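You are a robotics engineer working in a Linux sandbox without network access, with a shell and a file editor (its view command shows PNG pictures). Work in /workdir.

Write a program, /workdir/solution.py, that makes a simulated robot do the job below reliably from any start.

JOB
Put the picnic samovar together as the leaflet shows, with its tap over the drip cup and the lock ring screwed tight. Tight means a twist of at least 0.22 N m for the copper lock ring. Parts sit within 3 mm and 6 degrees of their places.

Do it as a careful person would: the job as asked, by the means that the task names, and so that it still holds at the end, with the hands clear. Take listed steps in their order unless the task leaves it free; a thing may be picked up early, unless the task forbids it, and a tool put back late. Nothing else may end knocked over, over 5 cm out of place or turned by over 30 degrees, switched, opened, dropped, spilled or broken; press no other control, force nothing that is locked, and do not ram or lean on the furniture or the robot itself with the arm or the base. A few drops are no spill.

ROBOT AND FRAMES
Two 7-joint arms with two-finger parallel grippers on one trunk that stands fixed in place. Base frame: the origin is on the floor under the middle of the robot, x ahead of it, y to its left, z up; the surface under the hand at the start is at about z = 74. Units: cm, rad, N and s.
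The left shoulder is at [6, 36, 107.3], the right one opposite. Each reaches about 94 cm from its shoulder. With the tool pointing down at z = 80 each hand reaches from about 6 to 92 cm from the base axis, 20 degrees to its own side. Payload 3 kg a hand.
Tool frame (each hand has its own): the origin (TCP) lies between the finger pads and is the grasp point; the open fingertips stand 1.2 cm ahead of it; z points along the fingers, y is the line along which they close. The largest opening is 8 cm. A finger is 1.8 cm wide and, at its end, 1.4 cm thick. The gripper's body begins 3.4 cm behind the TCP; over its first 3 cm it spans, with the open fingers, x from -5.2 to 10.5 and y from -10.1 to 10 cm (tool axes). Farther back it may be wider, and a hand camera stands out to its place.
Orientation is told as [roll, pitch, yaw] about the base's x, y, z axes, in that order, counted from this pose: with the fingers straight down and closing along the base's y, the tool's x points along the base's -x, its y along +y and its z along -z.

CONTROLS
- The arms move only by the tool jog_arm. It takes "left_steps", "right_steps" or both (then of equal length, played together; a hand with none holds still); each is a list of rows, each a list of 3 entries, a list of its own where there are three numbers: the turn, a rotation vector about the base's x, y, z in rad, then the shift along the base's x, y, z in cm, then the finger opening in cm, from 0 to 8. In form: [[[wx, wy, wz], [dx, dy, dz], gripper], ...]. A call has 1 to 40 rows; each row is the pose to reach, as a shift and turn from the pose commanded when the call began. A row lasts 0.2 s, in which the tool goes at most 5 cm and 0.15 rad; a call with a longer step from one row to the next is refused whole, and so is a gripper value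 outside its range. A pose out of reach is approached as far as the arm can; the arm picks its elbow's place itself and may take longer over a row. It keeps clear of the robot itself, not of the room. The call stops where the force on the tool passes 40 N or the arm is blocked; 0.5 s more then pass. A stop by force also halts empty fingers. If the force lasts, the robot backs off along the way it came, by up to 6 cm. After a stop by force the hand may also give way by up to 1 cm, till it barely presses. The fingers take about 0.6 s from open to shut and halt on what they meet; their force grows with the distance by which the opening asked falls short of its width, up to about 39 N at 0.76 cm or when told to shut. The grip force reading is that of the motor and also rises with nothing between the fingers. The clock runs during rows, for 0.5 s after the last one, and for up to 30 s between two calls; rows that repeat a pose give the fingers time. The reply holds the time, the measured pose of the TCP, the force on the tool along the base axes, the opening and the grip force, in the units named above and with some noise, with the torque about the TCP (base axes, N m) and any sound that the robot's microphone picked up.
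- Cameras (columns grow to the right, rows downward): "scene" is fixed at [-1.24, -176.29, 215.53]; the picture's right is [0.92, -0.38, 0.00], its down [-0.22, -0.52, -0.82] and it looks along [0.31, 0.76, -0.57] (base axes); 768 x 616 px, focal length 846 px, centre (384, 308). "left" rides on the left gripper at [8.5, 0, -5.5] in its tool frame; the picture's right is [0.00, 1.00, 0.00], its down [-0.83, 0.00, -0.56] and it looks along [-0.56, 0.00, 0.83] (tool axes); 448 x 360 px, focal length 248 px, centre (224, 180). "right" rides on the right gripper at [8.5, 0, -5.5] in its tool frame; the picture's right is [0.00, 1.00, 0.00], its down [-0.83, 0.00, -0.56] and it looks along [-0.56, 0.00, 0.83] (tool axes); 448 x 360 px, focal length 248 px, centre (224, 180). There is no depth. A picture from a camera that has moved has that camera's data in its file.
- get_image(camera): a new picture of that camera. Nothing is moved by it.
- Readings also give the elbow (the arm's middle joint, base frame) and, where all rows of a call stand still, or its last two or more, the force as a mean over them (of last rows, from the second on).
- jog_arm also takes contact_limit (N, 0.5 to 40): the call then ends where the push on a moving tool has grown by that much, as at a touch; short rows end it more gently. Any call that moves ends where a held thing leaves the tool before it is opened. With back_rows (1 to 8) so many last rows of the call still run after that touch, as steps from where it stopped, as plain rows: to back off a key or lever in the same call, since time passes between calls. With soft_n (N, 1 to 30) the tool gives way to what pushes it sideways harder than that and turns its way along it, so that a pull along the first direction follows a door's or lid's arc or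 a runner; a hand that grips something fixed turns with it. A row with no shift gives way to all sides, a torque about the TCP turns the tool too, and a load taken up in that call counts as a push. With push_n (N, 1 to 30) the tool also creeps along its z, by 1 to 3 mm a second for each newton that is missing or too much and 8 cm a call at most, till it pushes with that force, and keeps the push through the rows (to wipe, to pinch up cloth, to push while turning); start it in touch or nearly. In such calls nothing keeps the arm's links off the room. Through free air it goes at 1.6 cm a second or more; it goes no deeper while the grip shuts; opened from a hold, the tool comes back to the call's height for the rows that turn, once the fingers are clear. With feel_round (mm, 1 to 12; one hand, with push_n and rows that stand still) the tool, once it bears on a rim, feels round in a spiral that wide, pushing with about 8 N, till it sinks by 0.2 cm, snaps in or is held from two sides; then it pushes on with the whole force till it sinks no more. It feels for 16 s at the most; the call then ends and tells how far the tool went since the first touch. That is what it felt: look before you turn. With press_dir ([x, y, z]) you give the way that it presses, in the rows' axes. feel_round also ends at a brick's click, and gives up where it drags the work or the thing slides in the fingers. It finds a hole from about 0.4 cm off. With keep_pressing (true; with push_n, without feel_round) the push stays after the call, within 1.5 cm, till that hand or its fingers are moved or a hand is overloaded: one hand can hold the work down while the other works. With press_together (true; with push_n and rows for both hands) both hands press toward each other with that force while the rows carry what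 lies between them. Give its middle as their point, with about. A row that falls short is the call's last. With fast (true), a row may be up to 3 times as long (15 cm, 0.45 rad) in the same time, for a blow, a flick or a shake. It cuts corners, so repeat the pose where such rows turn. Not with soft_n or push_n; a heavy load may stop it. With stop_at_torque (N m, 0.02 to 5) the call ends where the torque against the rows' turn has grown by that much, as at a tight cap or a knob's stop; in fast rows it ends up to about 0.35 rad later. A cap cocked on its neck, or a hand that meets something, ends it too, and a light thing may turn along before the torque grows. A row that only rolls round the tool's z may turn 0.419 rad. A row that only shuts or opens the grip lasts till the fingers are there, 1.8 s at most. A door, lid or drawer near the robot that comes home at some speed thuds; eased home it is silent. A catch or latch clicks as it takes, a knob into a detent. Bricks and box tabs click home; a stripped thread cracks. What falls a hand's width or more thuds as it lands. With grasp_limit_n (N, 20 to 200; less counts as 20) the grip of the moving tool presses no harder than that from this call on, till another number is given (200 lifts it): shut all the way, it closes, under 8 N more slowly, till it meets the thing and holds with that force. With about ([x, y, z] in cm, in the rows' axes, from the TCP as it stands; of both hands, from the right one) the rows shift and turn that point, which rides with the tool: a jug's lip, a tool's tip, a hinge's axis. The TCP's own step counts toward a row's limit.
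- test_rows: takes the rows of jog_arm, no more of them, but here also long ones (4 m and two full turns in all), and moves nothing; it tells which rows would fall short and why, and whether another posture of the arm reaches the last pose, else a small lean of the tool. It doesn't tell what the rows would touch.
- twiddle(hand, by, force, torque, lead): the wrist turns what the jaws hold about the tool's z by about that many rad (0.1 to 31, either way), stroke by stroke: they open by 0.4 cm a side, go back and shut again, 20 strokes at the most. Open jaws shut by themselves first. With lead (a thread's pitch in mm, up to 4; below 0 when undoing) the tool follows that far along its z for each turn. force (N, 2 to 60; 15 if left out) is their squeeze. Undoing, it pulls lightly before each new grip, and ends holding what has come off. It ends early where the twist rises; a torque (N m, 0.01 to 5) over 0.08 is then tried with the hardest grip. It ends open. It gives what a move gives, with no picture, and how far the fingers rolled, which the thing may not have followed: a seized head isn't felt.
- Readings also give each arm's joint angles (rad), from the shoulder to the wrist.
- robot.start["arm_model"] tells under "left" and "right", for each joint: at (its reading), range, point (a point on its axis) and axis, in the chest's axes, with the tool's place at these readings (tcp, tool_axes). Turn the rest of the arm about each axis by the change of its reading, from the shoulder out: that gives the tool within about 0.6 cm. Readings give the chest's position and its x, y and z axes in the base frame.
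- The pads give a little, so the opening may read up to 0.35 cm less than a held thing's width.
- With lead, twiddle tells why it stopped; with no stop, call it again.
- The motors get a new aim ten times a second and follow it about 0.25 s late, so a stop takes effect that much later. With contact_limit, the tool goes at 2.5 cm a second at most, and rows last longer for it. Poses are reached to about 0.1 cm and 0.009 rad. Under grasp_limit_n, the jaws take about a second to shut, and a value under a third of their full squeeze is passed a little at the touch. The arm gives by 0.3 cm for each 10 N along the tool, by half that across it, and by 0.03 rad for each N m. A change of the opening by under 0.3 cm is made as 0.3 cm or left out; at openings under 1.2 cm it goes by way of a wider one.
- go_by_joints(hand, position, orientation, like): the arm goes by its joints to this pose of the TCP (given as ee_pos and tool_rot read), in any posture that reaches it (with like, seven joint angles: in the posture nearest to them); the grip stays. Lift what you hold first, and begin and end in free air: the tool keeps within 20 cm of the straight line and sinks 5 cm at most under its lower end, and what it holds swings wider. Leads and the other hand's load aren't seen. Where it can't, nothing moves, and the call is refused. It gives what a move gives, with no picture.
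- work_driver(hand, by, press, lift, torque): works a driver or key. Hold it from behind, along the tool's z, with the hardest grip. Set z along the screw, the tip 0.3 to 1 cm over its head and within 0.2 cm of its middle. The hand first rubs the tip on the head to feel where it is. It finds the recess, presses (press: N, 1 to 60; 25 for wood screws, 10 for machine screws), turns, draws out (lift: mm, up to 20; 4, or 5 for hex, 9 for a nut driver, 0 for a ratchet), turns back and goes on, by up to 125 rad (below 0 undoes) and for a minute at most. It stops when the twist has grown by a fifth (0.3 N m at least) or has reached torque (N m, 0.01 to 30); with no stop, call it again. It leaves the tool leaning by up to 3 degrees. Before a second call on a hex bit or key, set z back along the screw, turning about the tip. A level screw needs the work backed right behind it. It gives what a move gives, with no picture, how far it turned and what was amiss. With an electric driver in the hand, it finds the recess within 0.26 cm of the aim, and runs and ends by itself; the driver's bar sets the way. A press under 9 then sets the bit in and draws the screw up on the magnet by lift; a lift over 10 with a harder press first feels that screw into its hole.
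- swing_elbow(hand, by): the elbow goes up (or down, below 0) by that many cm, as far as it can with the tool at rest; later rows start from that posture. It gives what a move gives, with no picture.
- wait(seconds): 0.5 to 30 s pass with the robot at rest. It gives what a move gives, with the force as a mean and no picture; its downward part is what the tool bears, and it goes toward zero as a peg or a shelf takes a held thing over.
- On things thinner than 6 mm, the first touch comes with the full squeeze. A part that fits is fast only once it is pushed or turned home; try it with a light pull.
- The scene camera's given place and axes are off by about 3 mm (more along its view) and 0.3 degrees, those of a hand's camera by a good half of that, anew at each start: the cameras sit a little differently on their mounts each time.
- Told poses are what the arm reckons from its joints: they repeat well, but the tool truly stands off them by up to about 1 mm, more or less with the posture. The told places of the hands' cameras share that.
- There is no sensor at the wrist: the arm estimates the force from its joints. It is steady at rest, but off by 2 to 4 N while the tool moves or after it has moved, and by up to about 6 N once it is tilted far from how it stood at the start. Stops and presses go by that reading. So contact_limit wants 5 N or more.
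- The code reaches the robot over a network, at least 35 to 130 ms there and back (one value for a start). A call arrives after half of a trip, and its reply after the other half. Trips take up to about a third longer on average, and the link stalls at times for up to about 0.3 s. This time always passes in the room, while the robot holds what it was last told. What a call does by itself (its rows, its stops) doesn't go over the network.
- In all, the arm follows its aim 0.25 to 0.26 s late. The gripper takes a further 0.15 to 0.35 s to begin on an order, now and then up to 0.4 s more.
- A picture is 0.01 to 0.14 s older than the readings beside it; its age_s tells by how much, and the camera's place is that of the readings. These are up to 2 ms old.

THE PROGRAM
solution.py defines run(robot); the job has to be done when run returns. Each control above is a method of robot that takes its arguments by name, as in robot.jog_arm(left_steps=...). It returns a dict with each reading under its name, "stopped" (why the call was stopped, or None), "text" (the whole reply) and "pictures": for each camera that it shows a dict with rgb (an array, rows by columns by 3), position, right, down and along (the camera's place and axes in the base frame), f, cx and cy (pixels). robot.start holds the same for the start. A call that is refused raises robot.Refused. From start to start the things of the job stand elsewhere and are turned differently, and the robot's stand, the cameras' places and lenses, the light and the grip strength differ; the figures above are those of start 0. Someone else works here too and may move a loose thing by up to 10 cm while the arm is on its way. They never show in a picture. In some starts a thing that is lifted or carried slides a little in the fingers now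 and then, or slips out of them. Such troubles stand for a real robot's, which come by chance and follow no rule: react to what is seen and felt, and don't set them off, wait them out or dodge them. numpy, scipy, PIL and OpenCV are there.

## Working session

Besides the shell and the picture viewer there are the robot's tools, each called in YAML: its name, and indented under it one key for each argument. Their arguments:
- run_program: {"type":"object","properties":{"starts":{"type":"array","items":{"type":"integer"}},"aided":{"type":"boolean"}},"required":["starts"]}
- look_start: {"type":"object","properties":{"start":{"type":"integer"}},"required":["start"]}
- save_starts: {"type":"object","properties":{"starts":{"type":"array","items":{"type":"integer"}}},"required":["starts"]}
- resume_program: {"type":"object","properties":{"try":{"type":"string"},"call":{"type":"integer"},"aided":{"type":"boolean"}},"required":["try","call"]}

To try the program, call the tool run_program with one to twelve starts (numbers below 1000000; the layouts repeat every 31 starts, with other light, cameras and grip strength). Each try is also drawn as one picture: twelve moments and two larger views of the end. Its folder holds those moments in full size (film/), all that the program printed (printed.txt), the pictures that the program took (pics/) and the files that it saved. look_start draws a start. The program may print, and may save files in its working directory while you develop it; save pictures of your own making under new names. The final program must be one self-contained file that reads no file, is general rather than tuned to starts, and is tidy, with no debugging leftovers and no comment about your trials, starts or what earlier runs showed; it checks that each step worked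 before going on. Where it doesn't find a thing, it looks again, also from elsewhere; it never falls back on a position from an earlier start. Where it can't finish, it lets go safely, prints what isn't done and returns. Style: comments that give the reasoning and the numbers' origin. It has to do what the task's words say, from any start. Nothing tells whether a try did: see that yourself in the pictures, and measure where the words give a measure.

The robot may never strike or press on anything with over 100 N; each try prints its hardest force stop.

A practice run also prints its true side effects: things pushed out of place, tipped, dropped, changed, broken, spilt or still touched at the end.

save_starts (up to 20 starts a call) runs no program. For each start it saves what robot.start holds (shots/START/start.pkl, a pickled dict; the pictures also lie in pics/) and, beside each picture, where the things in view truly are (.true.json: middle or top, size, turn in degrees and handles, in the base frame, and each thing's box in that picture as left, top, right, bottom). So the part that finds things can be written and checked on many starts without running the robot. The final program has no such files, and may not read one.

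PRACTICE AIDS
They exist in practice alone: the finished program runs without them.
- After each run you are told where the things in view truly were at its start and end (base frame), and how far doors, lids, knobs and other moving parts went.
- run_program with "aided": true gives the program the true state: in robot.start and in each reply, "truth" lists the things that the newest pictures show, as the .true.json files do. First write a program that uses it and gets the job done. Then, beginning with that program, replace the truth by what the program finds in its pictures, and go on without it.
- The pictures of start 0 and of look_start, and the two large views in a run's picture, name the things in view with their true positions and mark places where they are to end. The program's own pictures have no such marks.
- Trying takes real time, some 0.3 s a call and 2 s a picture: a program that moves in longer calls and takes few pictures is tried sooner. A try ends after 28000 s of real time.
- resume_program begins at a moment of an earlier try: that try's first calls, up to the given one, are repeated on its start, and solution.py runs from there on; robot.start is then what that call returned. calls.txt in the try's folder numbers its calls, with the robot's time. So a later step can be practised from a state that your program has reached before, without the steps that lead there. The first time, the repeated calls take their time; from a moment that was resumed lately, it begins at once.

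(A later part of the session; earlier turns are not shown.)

```bash
cd /workdir && wc -l src/*.py && cat src/g_job.py
```

```text
    12 src/a_head.py
   306 src/b_geom.py
   122 src/c_parts.py
   381 src/d_sight.py
   131 src/e_arm.py
   478 src/f_table.py
   634 src/g_job.py
  2064 total
# ---------------------------------------------------------------- the job

SURE, DOUBTFUL = 0.42, 0.3  # supports: a part's true outline gets 0.5 to 0.9, a wrong one about CHANCE
# Places of the TCP, 30 cm over the table. The first three show all of it; the others look behind things.
LOOKOUTS = [(60, -32), (60, 30), (60, 1), (64, -52), (64, 52), (70, -16), (70, 16), (50, -12), (50, 12)]
TWIST = 0.34  # N m: the 0.22 asked for, and twice the noise of a difference of two readings
STROKE = 4.1  # rad of the wrist's 5.7, well clear of its stops
ASKEW = np.radians(3)  # a part turned by more is set right: half of what the task allows


class Job:
    def __init__(self, robot):
        self.robot, self.table = robot, Table()
        self.arms = [Arm(robot, side, self.table.traces) for side in ("left", "right")]
        self.site = None    # where the foot was last found to stand well
        self.tight = False  # whether the lock ring has taken its twist

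    # ------------------------------------------------------------ getting about

    def travel(self, arm, goal, opening=None):
        """Straight up, across and straight down."""
        way = self.table.route(arm, goal, opening or arm.width)
        if way[0][2, 3] > arm.pose[2, 3] + 0.5:
            arm.move(way[0], step=2.0 if arm.held else 3.0, rest=0)
        arm.move(*way[1:], opening=opening, step=3.0 if arm.held else 4.0, rest=0)
        arm.move(goal, step=2.0)

    def park(self, arm):
        """Takes a hand back to its own side, off the table."""
        place = tool_at((46, 40 * arm.sign, TABLE + 31))
        if np.linalg.norm((place - arm.pose)[:3, 3]) > 3:
            self.travel(arm, place)
        if arm.swivelled:
            arm.unswivel()

    def other(self, arm):
        return self.arms[arm is self.arms[0]]

    def hover(self, name, plan):
        """Brings the open fingers 5 cm over a part, the other hand being out of the way."""
        self.park(self.other(plan.arm))
        pose = self.table.poses[name]
        place = hovering(name, pose, pose @ plan.grasp, plan.back)
        self.travel(plan.arm, plan.arm.within_reach(place), opening=plan.opening)

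    def view_from(self, tool, arm=None):
        """A view with the tool at that pose, or as near it as reach and room allow."""
        arm = arm or self.arms[int(tool[1, 3] < 0)]
        if abs(self.other(arm).pose[1, 3] - tool[1, 3]) < 45:
            self.park(self.other(arm))
        if arm.swivelled:
            self.park(arm)
        tool = arm.within_reach(tool)
        while clearance(skin_of([(PALM, tool), *fingers(tool, 8)], 1.0), self.table.obstacles()) < 2:
            tool = arm.within_reach(shifted(tool, (-0.5, 0, 1)))
        self.travel(arm, tool, opening=8)
        return arm.look()

    def front_view(self, arm):
        """A view from over the drip cup, which shows the foot, the tank and its tap together."""
        return self.view_from(self.table.poses["foot"] @ tool_at((-13, 0, 27)), arm)

    def circle(self, shape, pose, yaws=(-1.1, 0, 1.1)):
        """Close views of a thing from several sides; from this height it is in the middle of the picture."""
        return [self.view_from(tool_at(carry(pose, shape.middle) + UP * (7 + shape.radius), yaw)) for yaw in yaws]

    # ------------------------------------------------------------ finding things

    def survey(self):
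        """Looks over the whole table, from more and more places while something is missing."""
        table, wanted, views, searched = self.table, self.table.due(), [], 0
        trusted = set() if table.poses else set(PARTS)  # before anything has happened, all parts stand upright
        for x, y in LOOKOUTS:
            views.append(self.view_from(tool_at((x, y, TABLE + 30))))
            # The parts' heights go by the trays, so these have to be known first.
            if len(views) >= 3 and (searched or self.find_trays(views)):
                if not searched:
                    self.confirm(views)
                    trusted |= set(table.poses) - {wanted}
                self.find_parts(views, views[searched:])
                searched = len(views)
                if len(table.poses) == len(PARTS):
                    break
        if not searched:
            raise Mishap("the two trays are nowhere to be seen")
        if "foot" not in table.poses:
            raise Mishap("the foot is nowhere to be seen")
        for name in sorted(set(PARTS) - {"foot", *table.seated}, key=lambda name: -SHAPES[name].radius):
            if name not in trusted or name not in table.poses:
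                self.study(name, views)
        if wanted not in table.poses:
            raise Mishap(f"the {wanted} is nowhere to be seen")

    def find_trays(self, views):
        """Tells whether the views show both trays. Their rims are faint and partly hidden, so less support will do."""
        found = [search(view, TRAY, headings(TRAY, np.pi), Table().ground, []) for view in views]
        poses = self.table.trays + [pose for merit, pose in found if merit > DOUBTFUL]
        trays = []
        for seen in sorted((fit(views, TRAY, pose, resting(TRAY, pose, 0.4)) for pose in poses), key=weight)[::-1]:
            if seen.support > DOUBTFUL and all(np.linalg.norm((seen.pose - tray)[:2, 3]) > 26 for tray in trays):
                trays.append(at_height(seen.pose, TABLE))
        if len(trays) >= 2:
            self.table.trays = trays[:2]
        return len(trays) >= 2

    def confirm(self, views):
        """Finds the samovar again, and forgets the loose parts that are not where they were."""
        table = self.table
        if table.seated:
            shape, pose, others = table.samovar(), table.poses["foot"], table.things(*table.seated)
            seen = fit(views, shape, pose, resting(shape, pose, 0.4), others)
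            if seen.support < SURE:
                merit, pose = max((search(view, shape, headings(shape), table.ground, []) for view in views),
                                  key=lambda entry: entry[0])
                if merit > seen.support:
                    seen = fit(views, shape, pose, resting(shape, pose, 0.4), others)
            table.set("foot", at_height(seen.pose, TABLE))
        for name in table.loose():
            pose = table.traces[name] = table.poses.pop(name)
            seen = fit(views, SHAPES[name], pose, resting(SHAPES[name], pose, 0.2), table.things())
            if seen.support > SURE and seen.share > 0.3:
                table.poses[name] = at_height(seen.pose, pose[2, 3])

    def find_parts(self, views, fresh):
        """Searches the fresh views for missing parts that stand upright, and judges what it finds by all views."""
        table = self.table
        # The large parts come first, so that their edges can't be taken for the small ones'.
        for names in (("foot", "tank", "lid", "pot"), PARTS, PARTS):
            found, others = [], table.things()
            known = {*table.poses, *["key"] * len(table.stands)}  # the key can stand nowhere but in its stand
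            for name, view in itertools.product([name for name in names if name not in known], fresh):
                shape, span = (KEY_IN_STAND, np.pi) if name == "key" else (SHAPES[name], 2 * np.pi)
                merit, pose = search(view, shape, headings(shape, span), table.ground, others)
                if merit > SURE:
                    seen = fit(views, shape, pose, resting(shape, pose, 0.2), others)
                    found.append((merit + 2 * seen.support, name, table.grounded(name, seen.pose)))
            for _, name, pose in sorted(found, key=lambda entry: -entry[0]):
                if name not in table.poses and table.possible(name, pose):
                    table.poses[name] = pose
                    table.stands += [pose] * (name == "key")

    def study(self, name, views):
        """Looks closely at each place where a part may be, till it is found, lying in whatever way.

        These are: where it seems to stand, where it was last known, its seat, where the views show its colour."""
        table, shape = self.table, SHAPES[name]
        guesses = [table.poses.pop(name)] if name in table.poses else []
        if name in table.traces and not (guesses and apart(shape, guesses[0], table.traces[name]) < 2):
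            guesses.append(table.grounded(name, table.traces[name]))
        seat = table.seat(name) if name == table.due() else None
        guesses += [seat] * (seat is not None)
        guesses += [frame(at - shape.middle) for at in stray_places(views, shape, table.ground, table.things())[:3]]
        for guess in guesses:
            close, middle, screens = self.circle(shape, guess), carry(guess, shape.middle), table.screens()
            if guess is seat:  # there it lies in front of the samovar, which must not be masked out
                poses = tumbled(close, shape, middle, lambda points: seat[2, 3], [])
            else:
                strays = stray_places(close, shape, table.ground, table.things())
                places = [middle] + [place for place in strays if np.linalg.norm(place - middle) < 12][:1]
                poses = [pose for place in places for pose in tumbled(close, shape, place, table.level, screens)]
            sightings = [fit(close, shape, pose, adrift(shape, 0.25), screens) for pose in (guess, *poses)]
            # Most parts land upright, and the dark drawer looks much the same upside down.
            for seen in sorted(sightings, key=lambda seen: -weight(seen) * (1 + 0.1 * (tilt_of(seen.pose) < TOPPLED))):
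                pose = table.settled(name, seen.pose)
                home = seat is not None and table.imagine(**{name: pose}).in_seat(name)
                # In its seat a part is half hidden and shaded, and touches its neighbours.
                if seen.support > DOUBTFUL if home else seen.support > SURE and table.possible(name, pose, screens):
                    table.poses[name] = pose
                    return

    def locate(self, name, views, slide, load=(), least=DOUBTFUL):
        """Measures a part anew, near where it was last seen. Standing, its height is known better than seen."""
        shape, pose = SHAPES[name], self.table.poses[name]
        toppled = self.table.toppled(name)
        seen = fit(views, shape, pose, adrift(shape, slide / 2) if toppled else resting(shape, pose, slide),
                   [*self.table.things(name), *load])
        if seen.share > 0.15:  # else it is too well hidden to tell anything
            if seen.support < least:
                raise Mishap(f"the {name} is not where it was")
            self.table.set(name, at_height(seen.pose, pose[2, 3]) if not toppled else seen.pose)
        return seen

    def recognise(self, name, view):
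        """Makes sure from close by of what was seen from afar: which part it is, and which way it faces."""
        table = self.table
        seen, others = self.locate(name, [view], 0.35), table.things(name)
        pose = table.poses[name]
        if name in table.seated or table.toppled(name):
            return seen
        if name in ("tank", "pot"):  # a tap in view is worth over 100 points; without it the headings tie
            table.poses[name] = at_height(righted(view, SHAPES[name], seen, others, 50).pose, pose[2, 3])
        for rival in LOOKALIKES * (name in LOOKALIKES):
            if rival != name and rival not in table.seated:
                better = fit([view], SHAPES[rival], pose, resting(SHAPES[rival], pose, 0.5), others)
                if better.support > seen.support + 0.15:
                    table.poses[rival] = table.grounded(rival, better.pose)
                    del table.poses[name]
                    raise Mishap(f"what was taken for the {name} is the {rival}")
        return seen

    def watch(self, view, names):
        """Makes sure that none of these parts has been moved, as far as they are in full view."""
        for name in names:
            shape, pose = SHAPES[name], self.table.poses[name]
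            seen = fit([view], shape, pose, resting(shape, pose, 0.25), self.table.things(name))
            if seen.share > 0.7 and seen.support < CHANCE:
                raise Mishap(f"the {name} is not where it was")

    def locate_held(self, arm, view):
        """Measures the held part anew. Between the pads it mostly slides along them and tips round their axis."""
        shape, expected = SHAPES[arm.held], arm.pose @ arm.grip
        firm, slid = (fit([view], shape, expected, spread, self.table.things(), about=arm.pose)
                      for spread in ([0.06, 0.04, 0.06, 0.005, 0.01, 0.01],
                                     [0.35, 0.05, 0.45, 0.2 / shape.radius, 0.1, 0.04]))
        # While it sits firmly, its height is known better from where it was taken than by sight.
        seen = firm._replace(pose=at_height(firm.pose, expected[2, 3]))
        if slid.support > firm.support + 0.06 or abs(firm.pose[2, 3] - expected[2, 3]) > 0.25:
            seen = slid
        if seen.support < DOUBTFUL:
            raise Mishap(f"the {arm.held} has shifted in the fingers")
        arm.grip = inverse(arm.pose) @ seen.pose

    # ------------------------------------------------------------ taking and placing

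    def take(self, name, goal):
        """Grasps and lifts a part so that it can go to the goal, after moving aside what is in the way."""
        table = self.table
        for _ in range(5):
            plan = table.plan(name, goal, self.arms)
            if not plan.arm:
                self.shift(*table.aside(name, goal, self.arms))
                continue
            self.hover(name, plan)
            expected = table.poses[name]
            seen = self.recognise(name, plan.arm.look())
            if apart(SHAPES[name], expected, table.poses[name]) < 1.0:
                self.grasp(name, plan, max(DOUBTFUL, 0.6 * seen.support))
                self.draw_out(plan.arm)
                return plan
        raise Mishap(f"the {name} can't be got at")

    def grasp(self, name, plan, least=DOUBTFUL):
        table, arm = self.table, plan.arm

        def over(height):
            return arm.within_reach(shifted(table.poses[name] @ plan.grasp, plan.back * height))

        # Someone may move the part at any time, so it is looked for again just over it and between the fingers.
        for height in (headroom(name, table.poses[name], over(0)) + 0.8, 0):
            if arm.feel(over(height), 8) and arm.pose[2, 3] > over(height + 0.25)[2, 3]:
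                raise Mishap(f"the fingers met something over the {name}")
            view = arm.look()
            self.locate(name, [view], 0.1, least=least if height else DOUBTFUL)
        self.watch(view, {"foot", *table.loose()})
        if np.linalg.norm((over(0) - arm.pose)[:3, 3]) > 0.15:
            arm.feel(over(0), 8)
< truncated lines 266-346 >
...lip(np.linalg.norm(part.entry) / 3, 0.2, 0.3)
        # The drawer is slid in 0.08 cm over its floor, which is half of its play.
        start, lift = (0.4 * UP, 0 * UP) if part.entry[2] else (0.08 * UP, 0.08 * UP)

        def tool(offset):
            return table.seat(name) @ frame(offset) @ spin @ inverse(arm.grip)

        def way():
            return table.seat(name)[:3, :3] @ inward

        def is_home():
            return (tool(0 * UP) - arm.pose)[:3, 3] @ way() < home

        def measure(slide):
            views.append(arm.look())
            self.locate_held(arm, views[-1])
            self.locate(part.on, views[-2:], slide, [(SHAPES[name], arm.pose @ arm.grip)])

        self.travel(arm, arm.within_reach(tool(part.entry + 3.5 * UP)))
        measure(0.2)
        for attempt in range(3):
            arm.move(tool(part.entry + 0.9 * UP), step=1.0)
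            measure(0.08)
            arm.move(tool(part.entry + start), step=0.5)
            for limit in (6, 10):
                arm.feel(tool(0.6 * inward + lift), limit)
                if is_home():
                    return
            if attempt:
                arm.move(arm.pose, rest=3, push_n=10, feel_round=3, press_dir=way().tolist())
                if is_home():
                    return
            arm.move(tool(part.entry + start), step=0.7, rest=0)
        raise Mishap(f"the {name} does not go into its seat")

    # ------------------------------------------------------------ the leaflet's steps

    def sight_in_seat(self, name, views, depth=0.0):
        """The pose in which the views show a part that should be in its seat, or that much deeper."""
        table, shape = self.table, SHAPES[name]
        self.locate(PARTS[name].on, views, 0.1)
        expected = upright(*(table.seat(name)[:3, 3] - depth * UP), heading_of(table.poses[name]))
        spread = [0.15, 0.15, 0.15, 0.02, 0.02, 1e-4 if shape.round else 0.4 / shape.radius]
        # Any jolt of the tank may spin the key, and a push of under 1 N at the tap turns the tank.
        spins = {"key": ANY[:12], "tank": np.arange(-2, 3) * 0.1}.get(name, ONE)
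        seen = max((fit(views, shape, expected @ upright(0, 0, 0, spin), spread, table.things(name)) for spin in spins),
                   key=weight)
        if seen.support < DOUBTFUL:
            raise Mishap(f"the {name} is not to be seen in its seat")
        return seen.pose

    def check_seat(self, name, views):
        """Makes sure that a part sits in its seat; tells by how much it is turned there."""
        table = self.table
        pose = table.poses[name] = self.sight_in_seat(name, views)
        if not table.in_seat(name):
            raise Mishap(f"the {name} sits off its seat")
        table.poses[name] = upright(*pose[:2, 3], table.seat(name)[2, 3], heading_of(pose))
        return heading_of(table.off_seat(name))

    def square(self, name, look):
        """Checks a part in the views that look() gives, and turns it in its seat while it is askew."""
        table = self.table
        for turns_left in (3, 2, 1, 0):
            askew = self.check_seat(name, look())
            if abs(askew) < ASKEW * (1 if turns_left else 2):
                return
            plan = table.plan(name, table.poses[name], self.arms)
            if turns_left and plan.arm:
                self.hover(name, plan)
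                self.grasp(name, plan)
                axis = frame((plan.arm.pose @ plan.arm.grip)[:3, 3])
                plan.arm.move(axis @ upright(0, 0, 0, -askew) @ inverse(axis) @ plan.arm.pose, step=0.5)
                self.let_go(plan.arm, table.seat(name)[2, 3])
            elif turns_left and name == "key":
                self.sweep_key(np.sign(askew))
        raise Mishap(f"the {name} stays askew")

    def sweep_key(self, side):
        """Brings round a key that is turned by over 0.7 rad, where the palm would meet the tank in grasping it.

        The shut fingertips pass 0.85 cm in front of its axis, toward that side, and take the bow's front edge
        along till it is within 0.5 rad of square. At this lean their corner is 1.33 cm ahead of the TCP."""
        table = self.table
        start, end = (table.seat("key") @ tool_at((-0.85 - 1.33, side * y, 4.6), pitch=-0.45) for y in (-3, 1))
        arm = min(self.arms, key=lambda arm: table.awkwardness(arm, start, 0, table.things(), 0))
        self.park(self.other(arm))
        self.travel(arm, start @ frame((0, 0, -4)), opening=0)
        for pose in (start, end):
            if arm.feel(pose):
                raise Mishap("the fingers met something beside the key")
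        arm.move(end @ frame((0, 0, -4)), step=1.5)

    def inspect(self, name, arm):
        """The key's thin bow shows its heading only from the side; the tank's shows best beside the foot's."""
        if name == "key":
            self.square(name, lambda: self.circle(SHAPES[name], self.table.poses[name], (-1, 1)))
        elif name == "tank":
            self.square(name, lambda: [self.front_view(arm)])
        elif name == "pot":
            self.square(name, lambda: self.circle(SHAPES[name], self.table.poses[name], [0]))
        else:
            self.check_seat(name, [arm.look()] if arm else self.circle(SHAPES[name], self.table.poses[name], [0]))

    def stand_foot(self):
        """Shifts the foot, if it stands where the hands would lack room or reach."""
        table = self.table
        if self.site is None or apart(SHAPES["foot"], self.site, table.poses["foot"]) > 1.5:
            site = table.site(self.arms)
            if apart(SHAPES["foot"], site, table.poses["foot"]) > 0.5:
                self.shift("foot", site)
                arm = min(self.arms, key=lambda arm: np.linalg.norm((arm.pose - site)[:2, 3]))
                self.locate("foot", [self.front_view(arm)], 0.3)
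            self.site = table.poses["foot"]

    def stand_up(self, name):
        """Sets a toppled part upright. One that lies upside down needs a first round to get onto its side."""
        for _ in range(4):
            if not self.table.toppled(name):
                return
            self.shift(name, None)
        raise Mishap(f"the {name} won't stand up")

    def assemble(self, name):
        table, arm = self.table, None
        if PARTS[name].on not in (None, *table.seated):
            self.assemble(PARTS[name].on)
        if name not in table.poses:
            self.survey()
        if "tank" not in table.seated:  # till then the foot can still be taken by its socket
            self.stand_foot()
        if name != "foot":
            if not (table.in_seat(name) and (name == "key" or abs(heading_of(table.off_seat(name))) < 0.3)):
                if name != "key":  # which hardly stands by itself, and goes from where it lies into the tap
                    self.stand_up(name)
                plan = self.take(name, table.seat(name))
                arm = plan.arm
                self.put(arm, plan.goal)
                self.let_go(arm, table.seat(name)[2, 3])
            self.inspect(name, arm)
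        table.seated.append(name)

    def hold_tank(self, arm, grasp):
        """Takes the tank by the handle on this arm's side, and turns its tap over the cup."""
        table = self.table
        self.travel(arm, table.poses["tank"] @ grasp @ frame((0, 0, -6)), opening=8)
        self.locate("tank", [arm.look()], 0.25)
        tool = table.poses["tank"] @ grasp
        arm.move(tool @ frame((0, 0, -3)), step=1.5, rest=0)
        if arm.feel(tool, 8) and np.linalg.norm((tool - arm.pose)[:3, 3]) > 0.6:
            raise Mishap("the fingers met something at the tank's handle")
        arm.fingers_to(HANDLE_LENGTH - 0.36)  # which presses with about 19 N
        if abs(arm.width - HANDLE_LENGTH) > 0.2:
            raise Mishap("the fingers missed the tank's handle")
        # Under the ring's twist the arm and the pads will give by about 0.015 rad, clockwise.
        square = upright(*table.poses["tank"][:3, 3], heading_of(table.poses["foot"]) + 0.015)
        arm.move(square @ grasp, step=0.3)
        table.set("tank", square)

    def free_tank(self, arm):
        arm.fingers_to(8)
        arm.move(arm.pose @ frame((0, 0, -6)), step=1.5, rest=0)
        self.park(arm)

    def twist(self, arm):
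        """Winds the ring a little farther and lets go; tells by how much the wrist's torque fell with that."""
        arm.move(arm.pose @ upright(0, 0, 0, 0.06), step=0.3, rest=3)  # half of it takes up the give of arms and pads
        wound = arm.torque[2]
        arm.fingers_to(6.5)
        return wound - arm.torque[2]

    def screw(self, arm, holder):
        """Turns the ring down in strokes of the wrist, till it takes the twist.

        The lid is a hard stop, and a fast stroke into it would jolt the loose parts out of their seats. So the
        last stroke is slow, and the grip so light that the pads slip by 0.7 N m. The torque that the joints
        tell is off by up to 0.3 N m in motion, so a stop only counts once twist() has borne it out at rest."""
        table, lead, start = self.table, RING_PITCH / (2 * np.pi), 0
        first = arm.bearing(table.poses["ring"]) + arm.sign * np.mean(arm.TWIST) + STROKE / 2

        def tool(angle, height=0.0):
            return tool_at(table.poses["ring"][:3, 3] + PARTS["ring"].hold + UP * height, first - angle)

        self.travel(arm, arm.within_reach(tool(0, 6)), opening=7.5)
        try:
            self.locate("ring", [arm.look()], 0.1, holder.things())
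            arm.move(tool(0, 2), step=1.5)
            arm.feel(tool(0), 8)
            for squeeze in [20] * 12 + [200] * 6:  # the thread's three turns take five strokes; 200 is no limit
                arm.move(arm.pose, opening=0, rest=2, grasp_limit_n=squeeze)
                if abs(arm.width - PARTS["ring"].width) > 0.35:
                    raise Mishap("the fingers missed the lock ring")
                left = table.poses["ring"][2, 3] - table.seat("ring")[2, 3] + RING_TRAVEL
                step, limit = (4.5, 0.5) if left > lead * (STROKE - start + 1) else (1.3, 0.25)
                stroke = [tool(angle, -lead * (angle - start)) for angle in np.linspace(start, STROKE, 5)[1:]]
                stopped = arm.move(*stroke, step=step, stop_at_torque=limit)
                end = first - arm.angles(arm.pose)[0]
                table.poses["ring"] = shifted(table.poses["ring"], -UP * min(lead * (end - start), left))
                if stopped and self.twist(arm) > TWIST:
                    return
                start = end + 0.06 if end < STROKE - 0.5 else 0
                if not start:
                    arm.fingers_to(6.5)
                    arm.move(*(tool(angle) for angle in np.linspace(end, 0, 5)[1:]), step=4.5)
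            raise Mishap("the lock ring does not come tight")
        finally:
            arm.move(arm.pose, opening=7.5, rest=2, grasp_limit_n=200)
            arm.move(shifted(arm.pose, UP * 0.5), arm.within_reach(shifted(arm.pose, UP * 6)), step=1.5)

    def tighten(self):
        """Screws the ring down with one hand, while the other keeps the tank from turning along."""
        table = self.table
        self.check_seat("tank", [self.front_view(None)])
        cost, arm, holder, handle = table.plan_twist(self.arms)
        if cost == np.inf:
            raise Mishap("the hands have no room to turn the lock ring")
        self.park(arm)
        try:
            self.hold_tank(holder, handle)
            self.screw(arm, holder)
        finally:
            self.free_tank(holder)
        if self.sight_in_seat("ring", [arm.look()], RING_TRAVEL)[2, 3] > table.seat("ring")[2, 3] - RING_TRAVEL / 2:
            raise Mishap("the lock ring has not come down on the lid")
        self.inspect("key", None)  # holding the tank may have shaken it round
        if abs(self.check_seat("tank", [self.front_view(None)])) > ASKEW:
            raise Mishap("the tap has turned away from the cup")

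    def review(self):
        """A last look at the whole samovar, from where the hand is well clear of it."""
        table = self.table
        shape, foot = table.samovar(), table.poses["foot"]
        view = self.view_from(foot @ tool_at((-25, 0, 28), pitch=-0.5))
        if fit([view], shape, foot, resting(shape, foot, 0.3), table.things(*PARTS)).support < DOUBTFUL:
            raise Mishap("the samovar no longer looks as it was put together")
        self.watch(view, PARTS)

    # ------------------------------------------------------------ the whole

    def free_hands(self):
        """Sets down what a hand still holds, if need be right where it is, and raises the hands off the work."""
        for arm in self.arms:
            with contextlib.suppress(Mishap):
                if arm.held:
                    self.put_back(arm)
            if arm.held:
                arm.held = None
                with contextlib.suppress(Mishap):
                    arm.feel(at_height(arm.pose, TABLE))
                arm.fingers_to(min(arm.width + 2, 8))
            with contextlib.suppress(Mishap):
                rise = np.clip(TABLE + 30 - arm.pose[2, 3], 0, 12)
                arm.move(shifted(arm.pose, UP * min(rise, 1)), arm.within_reach(shifted(arm.pose, UP * rise)), step=2.0)

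    def take_stock(self):
        """Looks round after a mishap. A pot or cover that fell off may have knocked the loose part that was to bear
        it, so that one's step counts as open again."""
        self.survey()
        name = self.table.due()
        if name in ("pot", "cover") and np.linalg.norm(self.table.off_seat(name)[:3, 3]) > 4:
            self.table.seated.pop()

    def persist(self, step):
        """Does a step; after a mishap it frees the hands, takes stock and tries again."""
        for tries_left in range(5, -1, -1):
            try:
                if tries_left < 5:
                    self.take_stock()
                return step()
            except (Mishap, self.robot.Refused) as mishap:
                print(f"{mishap}; {'trying again' if tries_left else 'giving up'}")
                self.free_hands()
                if not tries_left:
                    raise

    def run(self):
        for name in PARTS:
            self.persist(functools.partial(self.assemble, name))
            if name == "ring":
                self.persist(self.tighten)
                self.tight = True
        self.review()

    def left_to_do(self):
        steps = [f"placing the {name}" for name in PARTS if name not in self.table.seated]
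        return ", ".join(steps + ["tightening the lock ring"] * (not self.tight)) or "the last check"


def run(robot):
    job = Job(robot)
    try:
        job.run()
    except Exception as trouble:  # whatever it is, the hands have to let go safely
        print(f"Not done: {job.left_to_do()} ({trouble})")
        with contextlib.suppress(Mishap, robot.Refused):
            job.free_hands()
            for arm in job.arms:
                job.park(arm)
```

```bash
cd /workdir && sed -n 262,350p src/g_job.py
```

```text
            raise Mishap(f"the fingers missed the {name}")
        pose = table.poses[name]
        arm.held, arm.grip, arm.source = name, inverse(arm.pose) @ pose, (pose, arm.pose, plan.opening)
        arm.grip[1, 3] -= (arm.grip @ plan.grasp)[1, 3]  # closing has drawn it to the middle between the pads
        if name not in table.seated:
            del table.poses[name]

    def draw_out(self, arm):
        """Raises the held part slowly out of whatever it stands in: the key's stand is 1.2 cm deep."""
        if arm.held == "drawer":  # it can't rise while it is part way in its slot
            seat = self.table.seat("drawer")
            x, y, _ = (inverse(seat) @ arm.pose @ arm.grip)[:3, 3] - PARTS["drawer"].entry
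            if abs(x) < 1 and 0 < y < 8:
                arm.move(shifted(arm.pose, -y * seat[:3, 1]), step=0.5, rest=0)
        arm.move(arm.within_reach(shifted(arm.pose, UP * 1.5)), step=0.7, rest=0)
        if (slide := self.table.way_out(arm)).any():  # from under a handle, say; nor is it to be put back there
            arm.move(arm.within_reach(shifted(arm.pose, slide)), step=0.7, rest=0)
            home, tool, opening = arm.source
            arm.source = shifted(home, slide), shifted(tool, slide), opening

    def let_go(self, arm, z):
        """Opens the fingers and draws them up; the part settles at that height, and upright if it nearly is."""
        name, pose = arm.held, arm.pose @ arm.grip
        room = headroom(name, pose, arm.pose)
        self.table.set(name, upright(*pose[:2, 3], z, heading_of(pose)) if tilt_of(pose) < 0.4 else at_height(pose, z))
        arm.held = None
        arm.fingers_to(arm.source[2])
        arm.move(shifted(arm.pose, UP * 0.5), arm.within_reach(shifted(arm.pose, UP * (room + 4))), step=1.5)

    def set_down(self, arm, tool, z):
        """Lowers the held part with the tool at that pose, till the ground bears it."""
        arm.move(arm.within_reach(shifted(tool, UP * 1.2)), step=0.7)
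        arm.feel(arm.within_reach(shifted(tool, UP * -0.6)), 12 if arm.held == "foot" else 6)  # the foot weighs 13 N
        self.let_go(arm, z)

    def tool_for(self, arm, goal, planned):
        """The tool's pose that gives the held part that pose; the planned one where it can't make up for a tip."""
        tool, others = goal @ inverse(arm.grip), self.table.things(arm.held)
        if self.table.awkwardness(arm, tool, arm.width, others, 2) < np.inf and arm.can_follow(shifted(tool, UP)):
            return tool
        return planned

    def shift(self, name, spot):
        """Moves a part to another place on the table; a toppled one, with no place given, to where it can stand."""
        table, plan = self.table, self.take(name, spot)
        arm, tool = plan.arm, plan.goal @ inverse(plan.arm.grip)
        if name == "foot":  # it stays between the trays, and passes over their rims at this height
            arm.move(arm.within_reach(shifted(tool, UP * 2.0)), step=1.0)
        else:
            self.travel(arm, arm.within_reach(shifted(tool, UP * 2.5)))
            with contextlib.suppress(Mishap):
                self.locate_held(arm, arm.look())
                tool = self.tool_for(arm, plan.goal, tool)
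        self.set_down(arm, tool, plan.goal[2, 3])
        if not plan.usual:
            table.traces[name] = table.poses.pop(name)
            self.study(name, [])
            if name not in table.poses:
                raise Mishap(f"the {name} has rolled away")

    def put_back(self, arm):
        """Sets the held part down where it came from."""
        home, tool, _ = arm.source
        if arm.held not in self.table.seated:
            self.draw_out(arm)
            tool = self.tool_for(arm, home, tool)
            self.travel(arm, arm.within_reach(shifted(tool, UP * 2.5)))
        self.set_down(arm, tool, home[2, 3])

    def put(self, arm, goal):
        """Brings the held part into its seat, measuring both anew on the way down."""
        table, name, part = self.table, arm.held, PARTS[arm.held]
        inward, views = -unit(part.entry), []
        spin = upright(0, 0, 0, heading_of(goal) - heading_of(table.seat(name)))
        # A part that stops on its seat's rim is short by the entry's whole depth; heights are known to 0.15 cm.
        home = np.clip(np.linalg.norm(part.entry) / 3, 0.2, 0.3)
        # The drawer is slid in 0.08 cm over its floor, which is half of its play.
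        start, lift = (0.4 * UP, 0 * UP) if part.entry[2] else (0.08 * UP, 0.08 * UP)

        def tool(offset):
            return table.seat(name) @ frame(offset) @ spin @ inverse(arm.grip)

        def way():
            return table.seat(name)[:3, :3] @ inward

        def is_home():
            return (tool(0 * UP) - arm.pose)[:3, 3] @ way() < home

        def measure(slide):
```

```bash
cd /workdir && cat src/a_head.py src/c_parts.py src/e_arm.py
```

```text
"""Assembles the picnic samovar (draft header)."""
import collections
import contextlib
import copy
import functools
import itertools

import cv2
import numpy as np
from scipy.ndimage import gaussian_filter
from scipy.spatial.transform import Rotation

# ---------------------------------------------------------------- the parts
# Sizes were measured in close pictures. Each part's origin is on its axis, at its underside;
# x points away from the tap, and y to the side of the pot's spout.

BRASS, COPPER, IRON, CHINA, WOOD, ENAMEL = range(6)

SHAPES = {
    "foot": Shape(
        Solid(mirrored([(6.06, 3.88), (5.76, 4.85), (5.24, 5.7), (4.42, 6.19), (3.44, 6.48), (-4.0, 6.46),
                        (-12.49, 4.48), (-13.41, 4.03), (-14.19, 3.13), (-14.47, 2.03)]), (0, 0.35), colour=BRASS),
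        spun([(2.27, 0.35), (2.49, 0.35), (2.49, 0.75), (2.27, 0.75)], BRASS, x=-11.0),
        block((-4.05, -2.45), (-3.95, 3.95), (0.35, 2.3), BRASS),
        block((2.45, 4.05), (-3.95, 3.95), (0.35, 2.3), BRASS),
        block((-4.1, 4.1), (-4.0, 4.0), (2.3, 2.73), BRASS),
        spun([(0, 2.73), (3.39, 2.73), (3.39, 2.97), (2.34, 3.62), (3.1, 4.6), (3.2, 6.0), (2.74, 6.0), (2.76, 4.6),
              (0, 4.6)], BRASS)),
    "cup": Shape(
        spun([(0, 0), (1.95, 0), (2.03, 0.74), (2.77, 1.26), (2.85, 2.6), (2.58, 2.6), (2.51, 1.31), (1.79, 0.59),
              (0, 0.59)], BRASS)),
    "drawer": Shape(
        Solid(mirrored([(0, 2.12), (1.73, 2.12), (1.73, 1.9), (0.25, 1.9)]), (0, 6.55),
              frame(axes=np.roll(np.eye(3), 2, 0)), IRON),
        *(block((-1.9, 1.9), y, (0.25, 1.73), IRON) for y in ((0, 0.22), (6.33, 6.55))),
        block((-2.67, 2.67), (-0.26, 0), (0, 1.95), BRASS), block((-0.58, 0.58), (-2.78, -0.26), (0.14, 1.9), WOOD)),
    "grate": Shape(
        spun([(0, 0), (2.6, 0), (2.6, 0.5), (0.56, 0.5), (0.56, 2.65), (0.42, 2.8), (0, 2.8)], IRON)),
    "tank": Shape(
        spun([(0, 0), (2.58, 0), (2.62, 0.7), (4.73, 2.56), (5.31, 3.56), (5.43, 7.05), (5.61, 9.63), (5.05, 11.2),
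              (4.61, 11.2), (4.61, 4.0), (1.9, 3.0), (1.9, 15.8), (1.55, 15.8), (1.55, 3.0), (0, 3.0)], BRASS),
        spun([(0, 2.2), (0.98, 2.2), (0.98, 4.6), (0.65, 4.6), (0.58, 2.6), (0, 2.6)], BRASS, x=-8.51),
        *tube([(-5.0, 0, 3.39), (-7.6, 0, 3.39)], 0.5, BRASS),
        *tube([(-9.4, 0, 3.39), (-10.5, 0, 3.39), (-11.0, 0, 2.9), (-11.0, 0, 1.55)], 0.36, BRASS),
        *(rod for y in (-1, 1) for rod in tube([(-2.37, 7.8 * y, 9.62), (2.37, 7.8 * y, 9.62)], 0.63, WOOD)),
        *(rod for y in (-1, 1) for x in (-2.0, 2.0)
          for rod in tube([(x, 5.2 * y, 7.9), (x, 6.9 * y, 8.1), (x, 7.7 * y, 9.3)], 0.25, BRASS))),
    "key": Shape(
        spun([(0, 0), (0.5, 0), (0.5, 2.0), (0.74, 2.07), (0.41, 2.61), (0, 2.61)], BRASS),
        slab([(0.5, 2.55), (1.28, 3.61), (1.1, 4.57), (0, 5.18), (-1.1, 4.57), (-1.28, 3.61), (-0.5, 2.55)],
             (-0.24, 0.24), BRASS)),
    "lid": Shape(
        spun([(1.95, 0), (4.5, 0), (4.5, 0.5), (5.2, 0.5), (5.2, 0.77), (2.5, 1.48), (2.5, 2.6), (1.95, 2.6)], BRASS)),
    "ring": Shape(
        spun([(1.94, 0), (2.77, 0), (2.77, 1.2), (1.94, 1.2)], COPPER)),
    "crown": Shape(
        spun([(2.0, 0), (2.33, 0), (2.29, 1.74), (2.88, 2.21), (2.9, 3.1), (2.43, 3.1), (2.2, 2.2), (1.73, 2.2),
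              (1.75, 1.37), (2.0, 1.37)], BRASS)),
    "pot": Shape(
        spun([(0, 0), (2.08, 0), (2.13, 1.02), (3.37, 1.93), (3.69, 3.01), (3.47, 3.99), (2.22, 5.1), (2.2, 5.87),
              (1.82, 5.87), (1.82, 2.0), (0, 2.0)], CHINA),
        *tube([(0, 3.5, 2.63), (0, 4.95, 3.1), (0, 5.5, 4.7), (0, 6.25, 5.55)], 0.41, CHINA),
        *tube([(0, -3.1, 4.43), (0, -4.8, 4.82), (0, -5.68, 4.17), (0, -5.35, 2.75), (0, -3.5, 2.1)], 0.34, CHINA)),
    "cover": Shape(
        spun([(0, 0), (1.66, 0), (1.7, 0.6), (2.2, 0.6), (2.25, 0.89), (0.55, 1.5), (0, 1.5)], CHINA),
        spun([(0, 1.5), (0.5, 1.5), (0.67, 1.75), (0.68, 2.68), (0.4, 3.0), (0, 3.0)], BRASS)),
}
FOOT_BODY = Shape(*SHAPES["foot"].solids[2:])  # without the plate, on which a fallen part may lie
STAND = Shape(spun([(0.6, 0), (1.2, 0), (1.2, 1.2), (0.6, 1.2)], WOOD))  # holds the key upright on its tray
KEY_IN_STAND = Shape(*SHAPES["key"].solids, *STAND.solids)
TRAY_HALF = np.array([15.5, 13.5])
TRAY = Shape(
    block((-15.2, 15.2), (-13.2, 13.2), (0, 0.6), ENAMEL),
    *(block(sorted((14.9 * x, 15.5 * x)), (-13.5, 13.5), (0, 1.4), ENAMEL) for x in (-1, 1)),
    *(block((-15.5, 15.5), sorted((12.9 * y, 13.5 * y)), (0, 1.4), ENAMEL) for y in (-1, 1)))

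# on, seat: the part that it goes on, and where in that part's frame. entry: from where, counted from
# the seat, it slides in. hold: the grasp point. opening, width: of the fingers, round it and on it.
# closing: the tool's yaws against the part that suit its faces. alike: the turns that change nothing.
# cants: tips of the closing line. The key's bow has seven sides and rolls between level pads; tipped
# by the slope of a side, one pad lies on that side and the other on the corner opposite.
Part = collections.namedtuple("Part", "on seat entry hold opening width closing alike cants", defaults=[(0,)])
ANY, HALF, ONE = np.arange(24) * np.pi / 12, np.array([0, np.pi]), np.zeros(1)
# The foot's weight lies toward the cup's end, and would tip it round pads that close across it.
LENGTHWISE = ANY[np.abs(np.sin(ANY)) > 0.8]
PARTS = {  # in the leaflet's order
    "foot": Part(None, None, UP * 0.3, (0, 0, 5.8), 8.0, 6.36, LENGTHWISE, ONE),
    "cup": Part("foot", (-10.98, 0, 0.4), UP * 0.35, (0, 0, 2.3), 7.6, 5.6, ANY, ANY),
    "drawer": Part("foot", (0, -4.05, 0.4), np.array([0, -7.2, 0]), (0, -1.75, 1.4), 3.5, 1.2, ONE + np.pi / 2, ONE),
    "grate": Part("foot", (0, 0, 4.6), UP * 1.4, (0, 0, 2.85), 2.3, 1.12, ANY, ANY),
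    "tank": Part("foot", (0, 0, 5.2), UP * 0.8, (0, 0, 14.3), 6.5, 3.8, ANY, ONE),
    "key": Part("tank", (-8.51, 0, 2.6), UP * 2.0, (0, 0, 3.75), 4.5, 2.46, HALF, HALF, (-0.18, 0.18)),
    "lid": Part("tank", (0, 0, 10.7), UP * 5.1, (0, 0, 2.85), 7.5, 4.93, ANY, ANY),
    "ring": Part("tank", (0, 0, 13.9), UP * 1.9, (0, 0, 1.35), 7.5, 5.57, ANY, ANY),
    "crown": Part("tank", (0, 0, 14.5), UP * 1.3, (0, 0, 2.6), 7.6, 5.74, ANY, ANY),
    "pot": Part("crown", (0, 0, 2.2), UP * 0.9, (0, 0, 6.4), 6.4, 4.45, ANY, ONE),
    "cover": Part("pot", (0, 0, 5.2), UP * 0.6, (0, 0, 2.9), 3.5, 1.29, ANY, ANY),
}
# Where a part that has fallen over can be pinched. face: the yaw of the closing line against the part, which
# also turns the point; None where any yaw will do.
Waist = collections.namedtuple("Waist", "point width face cant", defaults=[None, 0])
WAISTS = {
    "cup": [Waist((0, 0, 2.0), 5.62)],
    "drawer": [Waist((-1.6, 0, 1.0), 1.18, np.pi / 2), *(Waist((x, 0, 0.9), 4.24, np.pi / 2) for x in (1.5, 5.3))],
    "grate": [Waist((0, 0, 2.0), 1.12), Waist((0, 0, 0.25), 5.2)],
    "tank": [Waist((0, 0, 14.5), 3.8)],
    "key": [*(Waist((0, 0, 3.9), 2.46, 0, cant) for cant in PARTS["key"].cants), Waist((0, 0, 3.9), 0.48, np.pi / 2)],
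    "lid": [Waist((0, 0, 2.1), 4.95), *(Waist((0, y, 0.6), 3.25) for y in (3.57, -3.57))],
    "ring": [Waist((0, 0, 0.6), 5.55)],
    "crown": [Waist((0, 0, 2.6), 5.76)],
    "pot": [Waist((0, 0, 5.9), 4.43), Waist((0, 0, 3.1), 7.36)],
    "cover": [Waist((0, 0, 2.4), 1.32), Waist((0, 0, 0.75), 4.45)],
}
LOOKALIKES = ("cup", "ring", "crown")  # all round, 5.6 to 5.8 cm wide and of a warm colour
RING_TRAVEL = 0.6  # from where its thread begins till it bears on the lid
RING_PITCH = 0.2   # a turn, right-handed
HANDLE, HANDLE_LENGTH = (0, 7.8, 9.62), 5.66  # the middle of the tank's left handle; its length between the pads

# The hand in the tool's frame, from the task's figures and from the other hand's pictures.
FINGER = Shape(slab([(0, 1.2), (1.4, 1.2), (1.4, -0.35), (2.6, -2.1), (2.6, -3.4), (1.3, -3.4), (1.6, -2.1),
                     (0.75, -0.6), (0, -0.6)], (-0.9, 0.9)))
PAD_EDGES = np.array([[(0.75, 0.3, 1.04), (0.75, 0.78, 1.04)], [(0.75, 1.025, 0.94), (0.75, 1.025, -0.52)],
                      [(0.65, 0.775, -0.62), (-0.65, 0.775, -0.62)], [(-0.75, 0.25, -0.62), (-0.75, 0.68, -0.62)]])
PALM = Shape(
    block((-2.1, 2.1), (-10.3, 10.3), (-11.0, -3.4)), block((-5.2, -2.1), (-1.4, 1.4), (-8.0, -4.5)),
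    block((7.9, 10.6), (-1.3, 1.3), (-8.1, -5.1)), block((2.1, 7.9), (-1.0, 1.0), (-10.0, -7.0)),
    spun([(0, -27.0), (6.0, -27.0), (4.4, -10.5), (0, -10.5)], None))


def fingers(tool, opening):
    """Both fingers, as (shape, pose)."""
    return [(FINGER, tool @ upright(0, 0, 0, half) @ frame((0, opening / 2, 0))) for half in (0, np.pi)]


# ---------------------------------------------------------------- the arms

class Mishap(Exception):
    """A step went wrong in a way that a fresh look and another try may mend."""


class Arm:
    """One arm: its readings, its reach, and its moves along lines."""
    # From the arm's model: the wrist lies 20.7 cm behind the TCP and 8.8 cm beside the tool's axis,
    # and at most 71.9 cm from the shoulder. The last joint's range is -3.65 to 2.08 rad; TWIST keeps inside it.
    WRIST_BACK, WRIST_ASIDE, STRETCH, TWIST = 20.7, 8.8, 71.9, (-3.3, 1.85)

    def __init__(self, robot, side, traces):
        self.robot, self.side, self.sign = robot, side, 1 if side == "left" else -1
        chest = frame(robot.start["chest position"], np.transpose(robot.start["chest axes"]))
        self.shoulder = carry(chest, robot.start["arm_model"][side]["point"][0])
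        self.held, self.grip = None, None  # the part in the fingers, and its pose in the tool's frame
        self.source = None    # the part's pose and the tool's when it was taken, and the opening round it
        self.traces = traces  # where the pose is noted in which a part slips
        self.mounts = []      # measures of the camera's mount
        self.read(robot.start)
        self.opening = min(self.width, 8.0)

    def read(self, reply):
        roll, pitch, yaw = reply[self.side + "_tool_rot"]
        self.pose = tool_at(reply[self.side + "_ee_pos"], yaw, pitch, roll)
        self.width, self.torque = reply[self.side + "_width"], reply[self.side + "_torque"]
        # Steep leans swing the elbow sideways, and it stays there; the shoulder then soon meets a stop.
        self.swivelled = abs(reply[self.side + "_joint angles"][2]) > 0.7
        return reply

    def look(self):
        """A view through this hand's camera. The first ones with open fingers also tell its true mount."""
        picture = self.robot.get_image(camera=self.side)["pictures"][self.side]
        if len(self.mounts) < 5 and self.width > 7.5 and not self.held:
            self.mounts.append(mount_error(View(picture, self.pose, self.width)))
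        return View(picture, self.pose, self.width, np.median(self.mounts or [np.zeros(3)], 0))

    def bearing(self, pose):
        return np.arctan2(*(pose[:3, 3] - self.shoulder)[1::-1])

    def angles(self, pose):
        """Yaw, pitch and roll of a pose, the yaw taken within the last joint's range."""
        roll, pitch, yaw = Rotation.from_matrix(pose[:3, :3] @ TOOL_DOWN).as_euler("xyz")
        near = self.bearing(pose) + self.sign * np.mean(self.TWIST)
        return np.array([near + wrap(yaw - near), pitch, roll])

    def line(self, one, two, spacing=1.0):
        """Poses from one to the other, that many cm apart; 12 cm count for a rad, about the hand's own size."""
        start, swing, way = self.angles(one), self.angles(two) - self.angles(one), (two - one)[:3, 3]
        count = int(max(np.linalg.norm(way[:2]), 12 * np.abs(swing).max()) / spacing) + 2
        return [tool_at(one[:3, 3] + share * way, *(start + share * swing)) for share in np.linspace(0, 1, count)]

    def rows(self, poses):
        """Rows count from the measured pose, so each call also takes out the last one's error."""
        return {self.side + "_steps": [[turn_vector(pose[:3, :3] @ self.pose[:3, :3].T).tolist(),
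                                        (pose[:3, 3] - self.pose[:3, 3]).tolist(), float(self.opening)]
                                       for pose in poses]}

    def can_follow(self, *poses):
        """Whether the joints allow a way through the poses; with a steeply leaning tool, reach alone doesn't tell."""
        way = [pose for one, two in zip((self.pose, *poses), poses) for pose in self.line(one, two, 10)[1:]]
        return "fall short" not in self.robot.test_rows(**self.rows(way))["text"]

    def wrist(self, pose):
        behind = pose[:3, 3] - self.WRIST_BACK * pose[:3, 2]
        home = self.shoulder - behind
        return behind + self.WRIST_ASIDE * unit(home - (home @ pose[:3, 2]) * pose[:3, 2])

    def spare(self, pose):
        """How many cm farther the arm could stretch at this pose."""
        return self.STRETCH - np.linalg.norm(self.wrist(pose) - self.shoulder)

    def within_reach(self, pose):
        """The pose, drawn level toward the shoulder as far as need be."""
        while (lack := 0.7 - self.spare(pose)) > 0:
            pose = shifted(pose, (lack + 0.05) * unit((self.shoulder - pose[:3, 3]) * [1, 1, 0]))
        return pose

    def forearm(self, pose):
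        """Points along the underside of the wrist and forearm, which are about 14 cm thick."""
        wrist = self.wrist(pose)
        along = unit((self.shoulder - wrist) * [1, 1, 0])
        round_it = [7 * (np.sin(a) * np.cross(UP, along) - np.cos(a) * UP) for a in np.linspace(-1.6, 1.6, 11)]
        return np.array([wrist + back * along + out for back in range(-4, 24, 2) for out in round_it])

    def move(self, *poses, opening=None, step=4.0, rest=1, **options):
        """Goes through the poses at step cm a row; tells whether a touch under contact_limit ended it."""
        self.opening = self.opening if opening is None else opening
        poses = [self.pose, *poses]
        legs = [(b[:3, 3] - a[:3, 3], turn_vector(b[:3, :3] @ a[:3, :3].T)) for a, b in zip(poses, poses[1:])]
        # 0.03 rad of turn count as a cm, which keeps the fastest rows within their limit of 0.15 rad.
        ends = np.cumsum([0] + [max(np.linalg.norm(way), np.linalg.norm(swing) / 0.03, 1e-6) for way, swing in legs])
        path = []
        for done in np.linspace(0, ends[-1], int(ends[-1] / step) + 2)[1:]:
            k = np.searchsorted(ends, done) - 1
            share = (done - ends[k]) / (ends[k + 1] - ends[k])
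            path.append(frame(poses[k][:3, 3] + share * legs[k][0], turn(share * legs[k][1]) @ poses[k][:3, :3]))
        path += [poses[-1]] * rest
        for first in range(0, len(path), 40):
            stopped = self.read(self.robot.jog_arm(**self.rows(path[first:first + 40]), **options))["stopped"]
            if self.held and (self.width < 0.15 or "left the tool" in (stopped or "")):
                lost, self.held = self.held, None
                self.traces[lost] = self.pose @ self.grip
                raise Mishap(f"the {lost} slipped out of the fingers")
            if stopped and options:
                return True
            missed = np.linalg.norm(self.pose[:3, 3] - path[first:first + 40][-1][:3, 3])
            if stopped or (missed > 1.0 and "push_n" not in options):
                raise Mishap(f"the {self.side} arm was held up: {stopped or 'out of reach'}")
        return False

    def feel(self, pose, limit=6.0):
        """Creeps to the pose; tells whether it met something first. 6 N is just above the reading's drift."""
        return self.move(pose, step=0.25 if self.held else 0.5, contact_limit=limit)

    def fingers_to(self, opening):
        self.move(self.pose, opening=opening, rest=2)

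    def unswivel(self):
        """Brings the elbow back over the line from the shoulder to the hand, which points down in free air."""
        with contextlib.suppress(self.robot.Refused):
            self.read(self.robot.go_by_joints(hand=self.side, position=self.pose[:3, 3].tolist(),
                                              orientation=[0, 0, 0], like=[0, -0.4, 0, 2.55, 0, 1.0, 0]))

    def things(self):
        """The hand and what it holds, as (shape, pose)."""
        load = [(SHAPES[self.held], self.pose @ self.grip)] if self.held else []
        return [(PALM, self.pose), *fingers(self.pose, self.width), *load]
```

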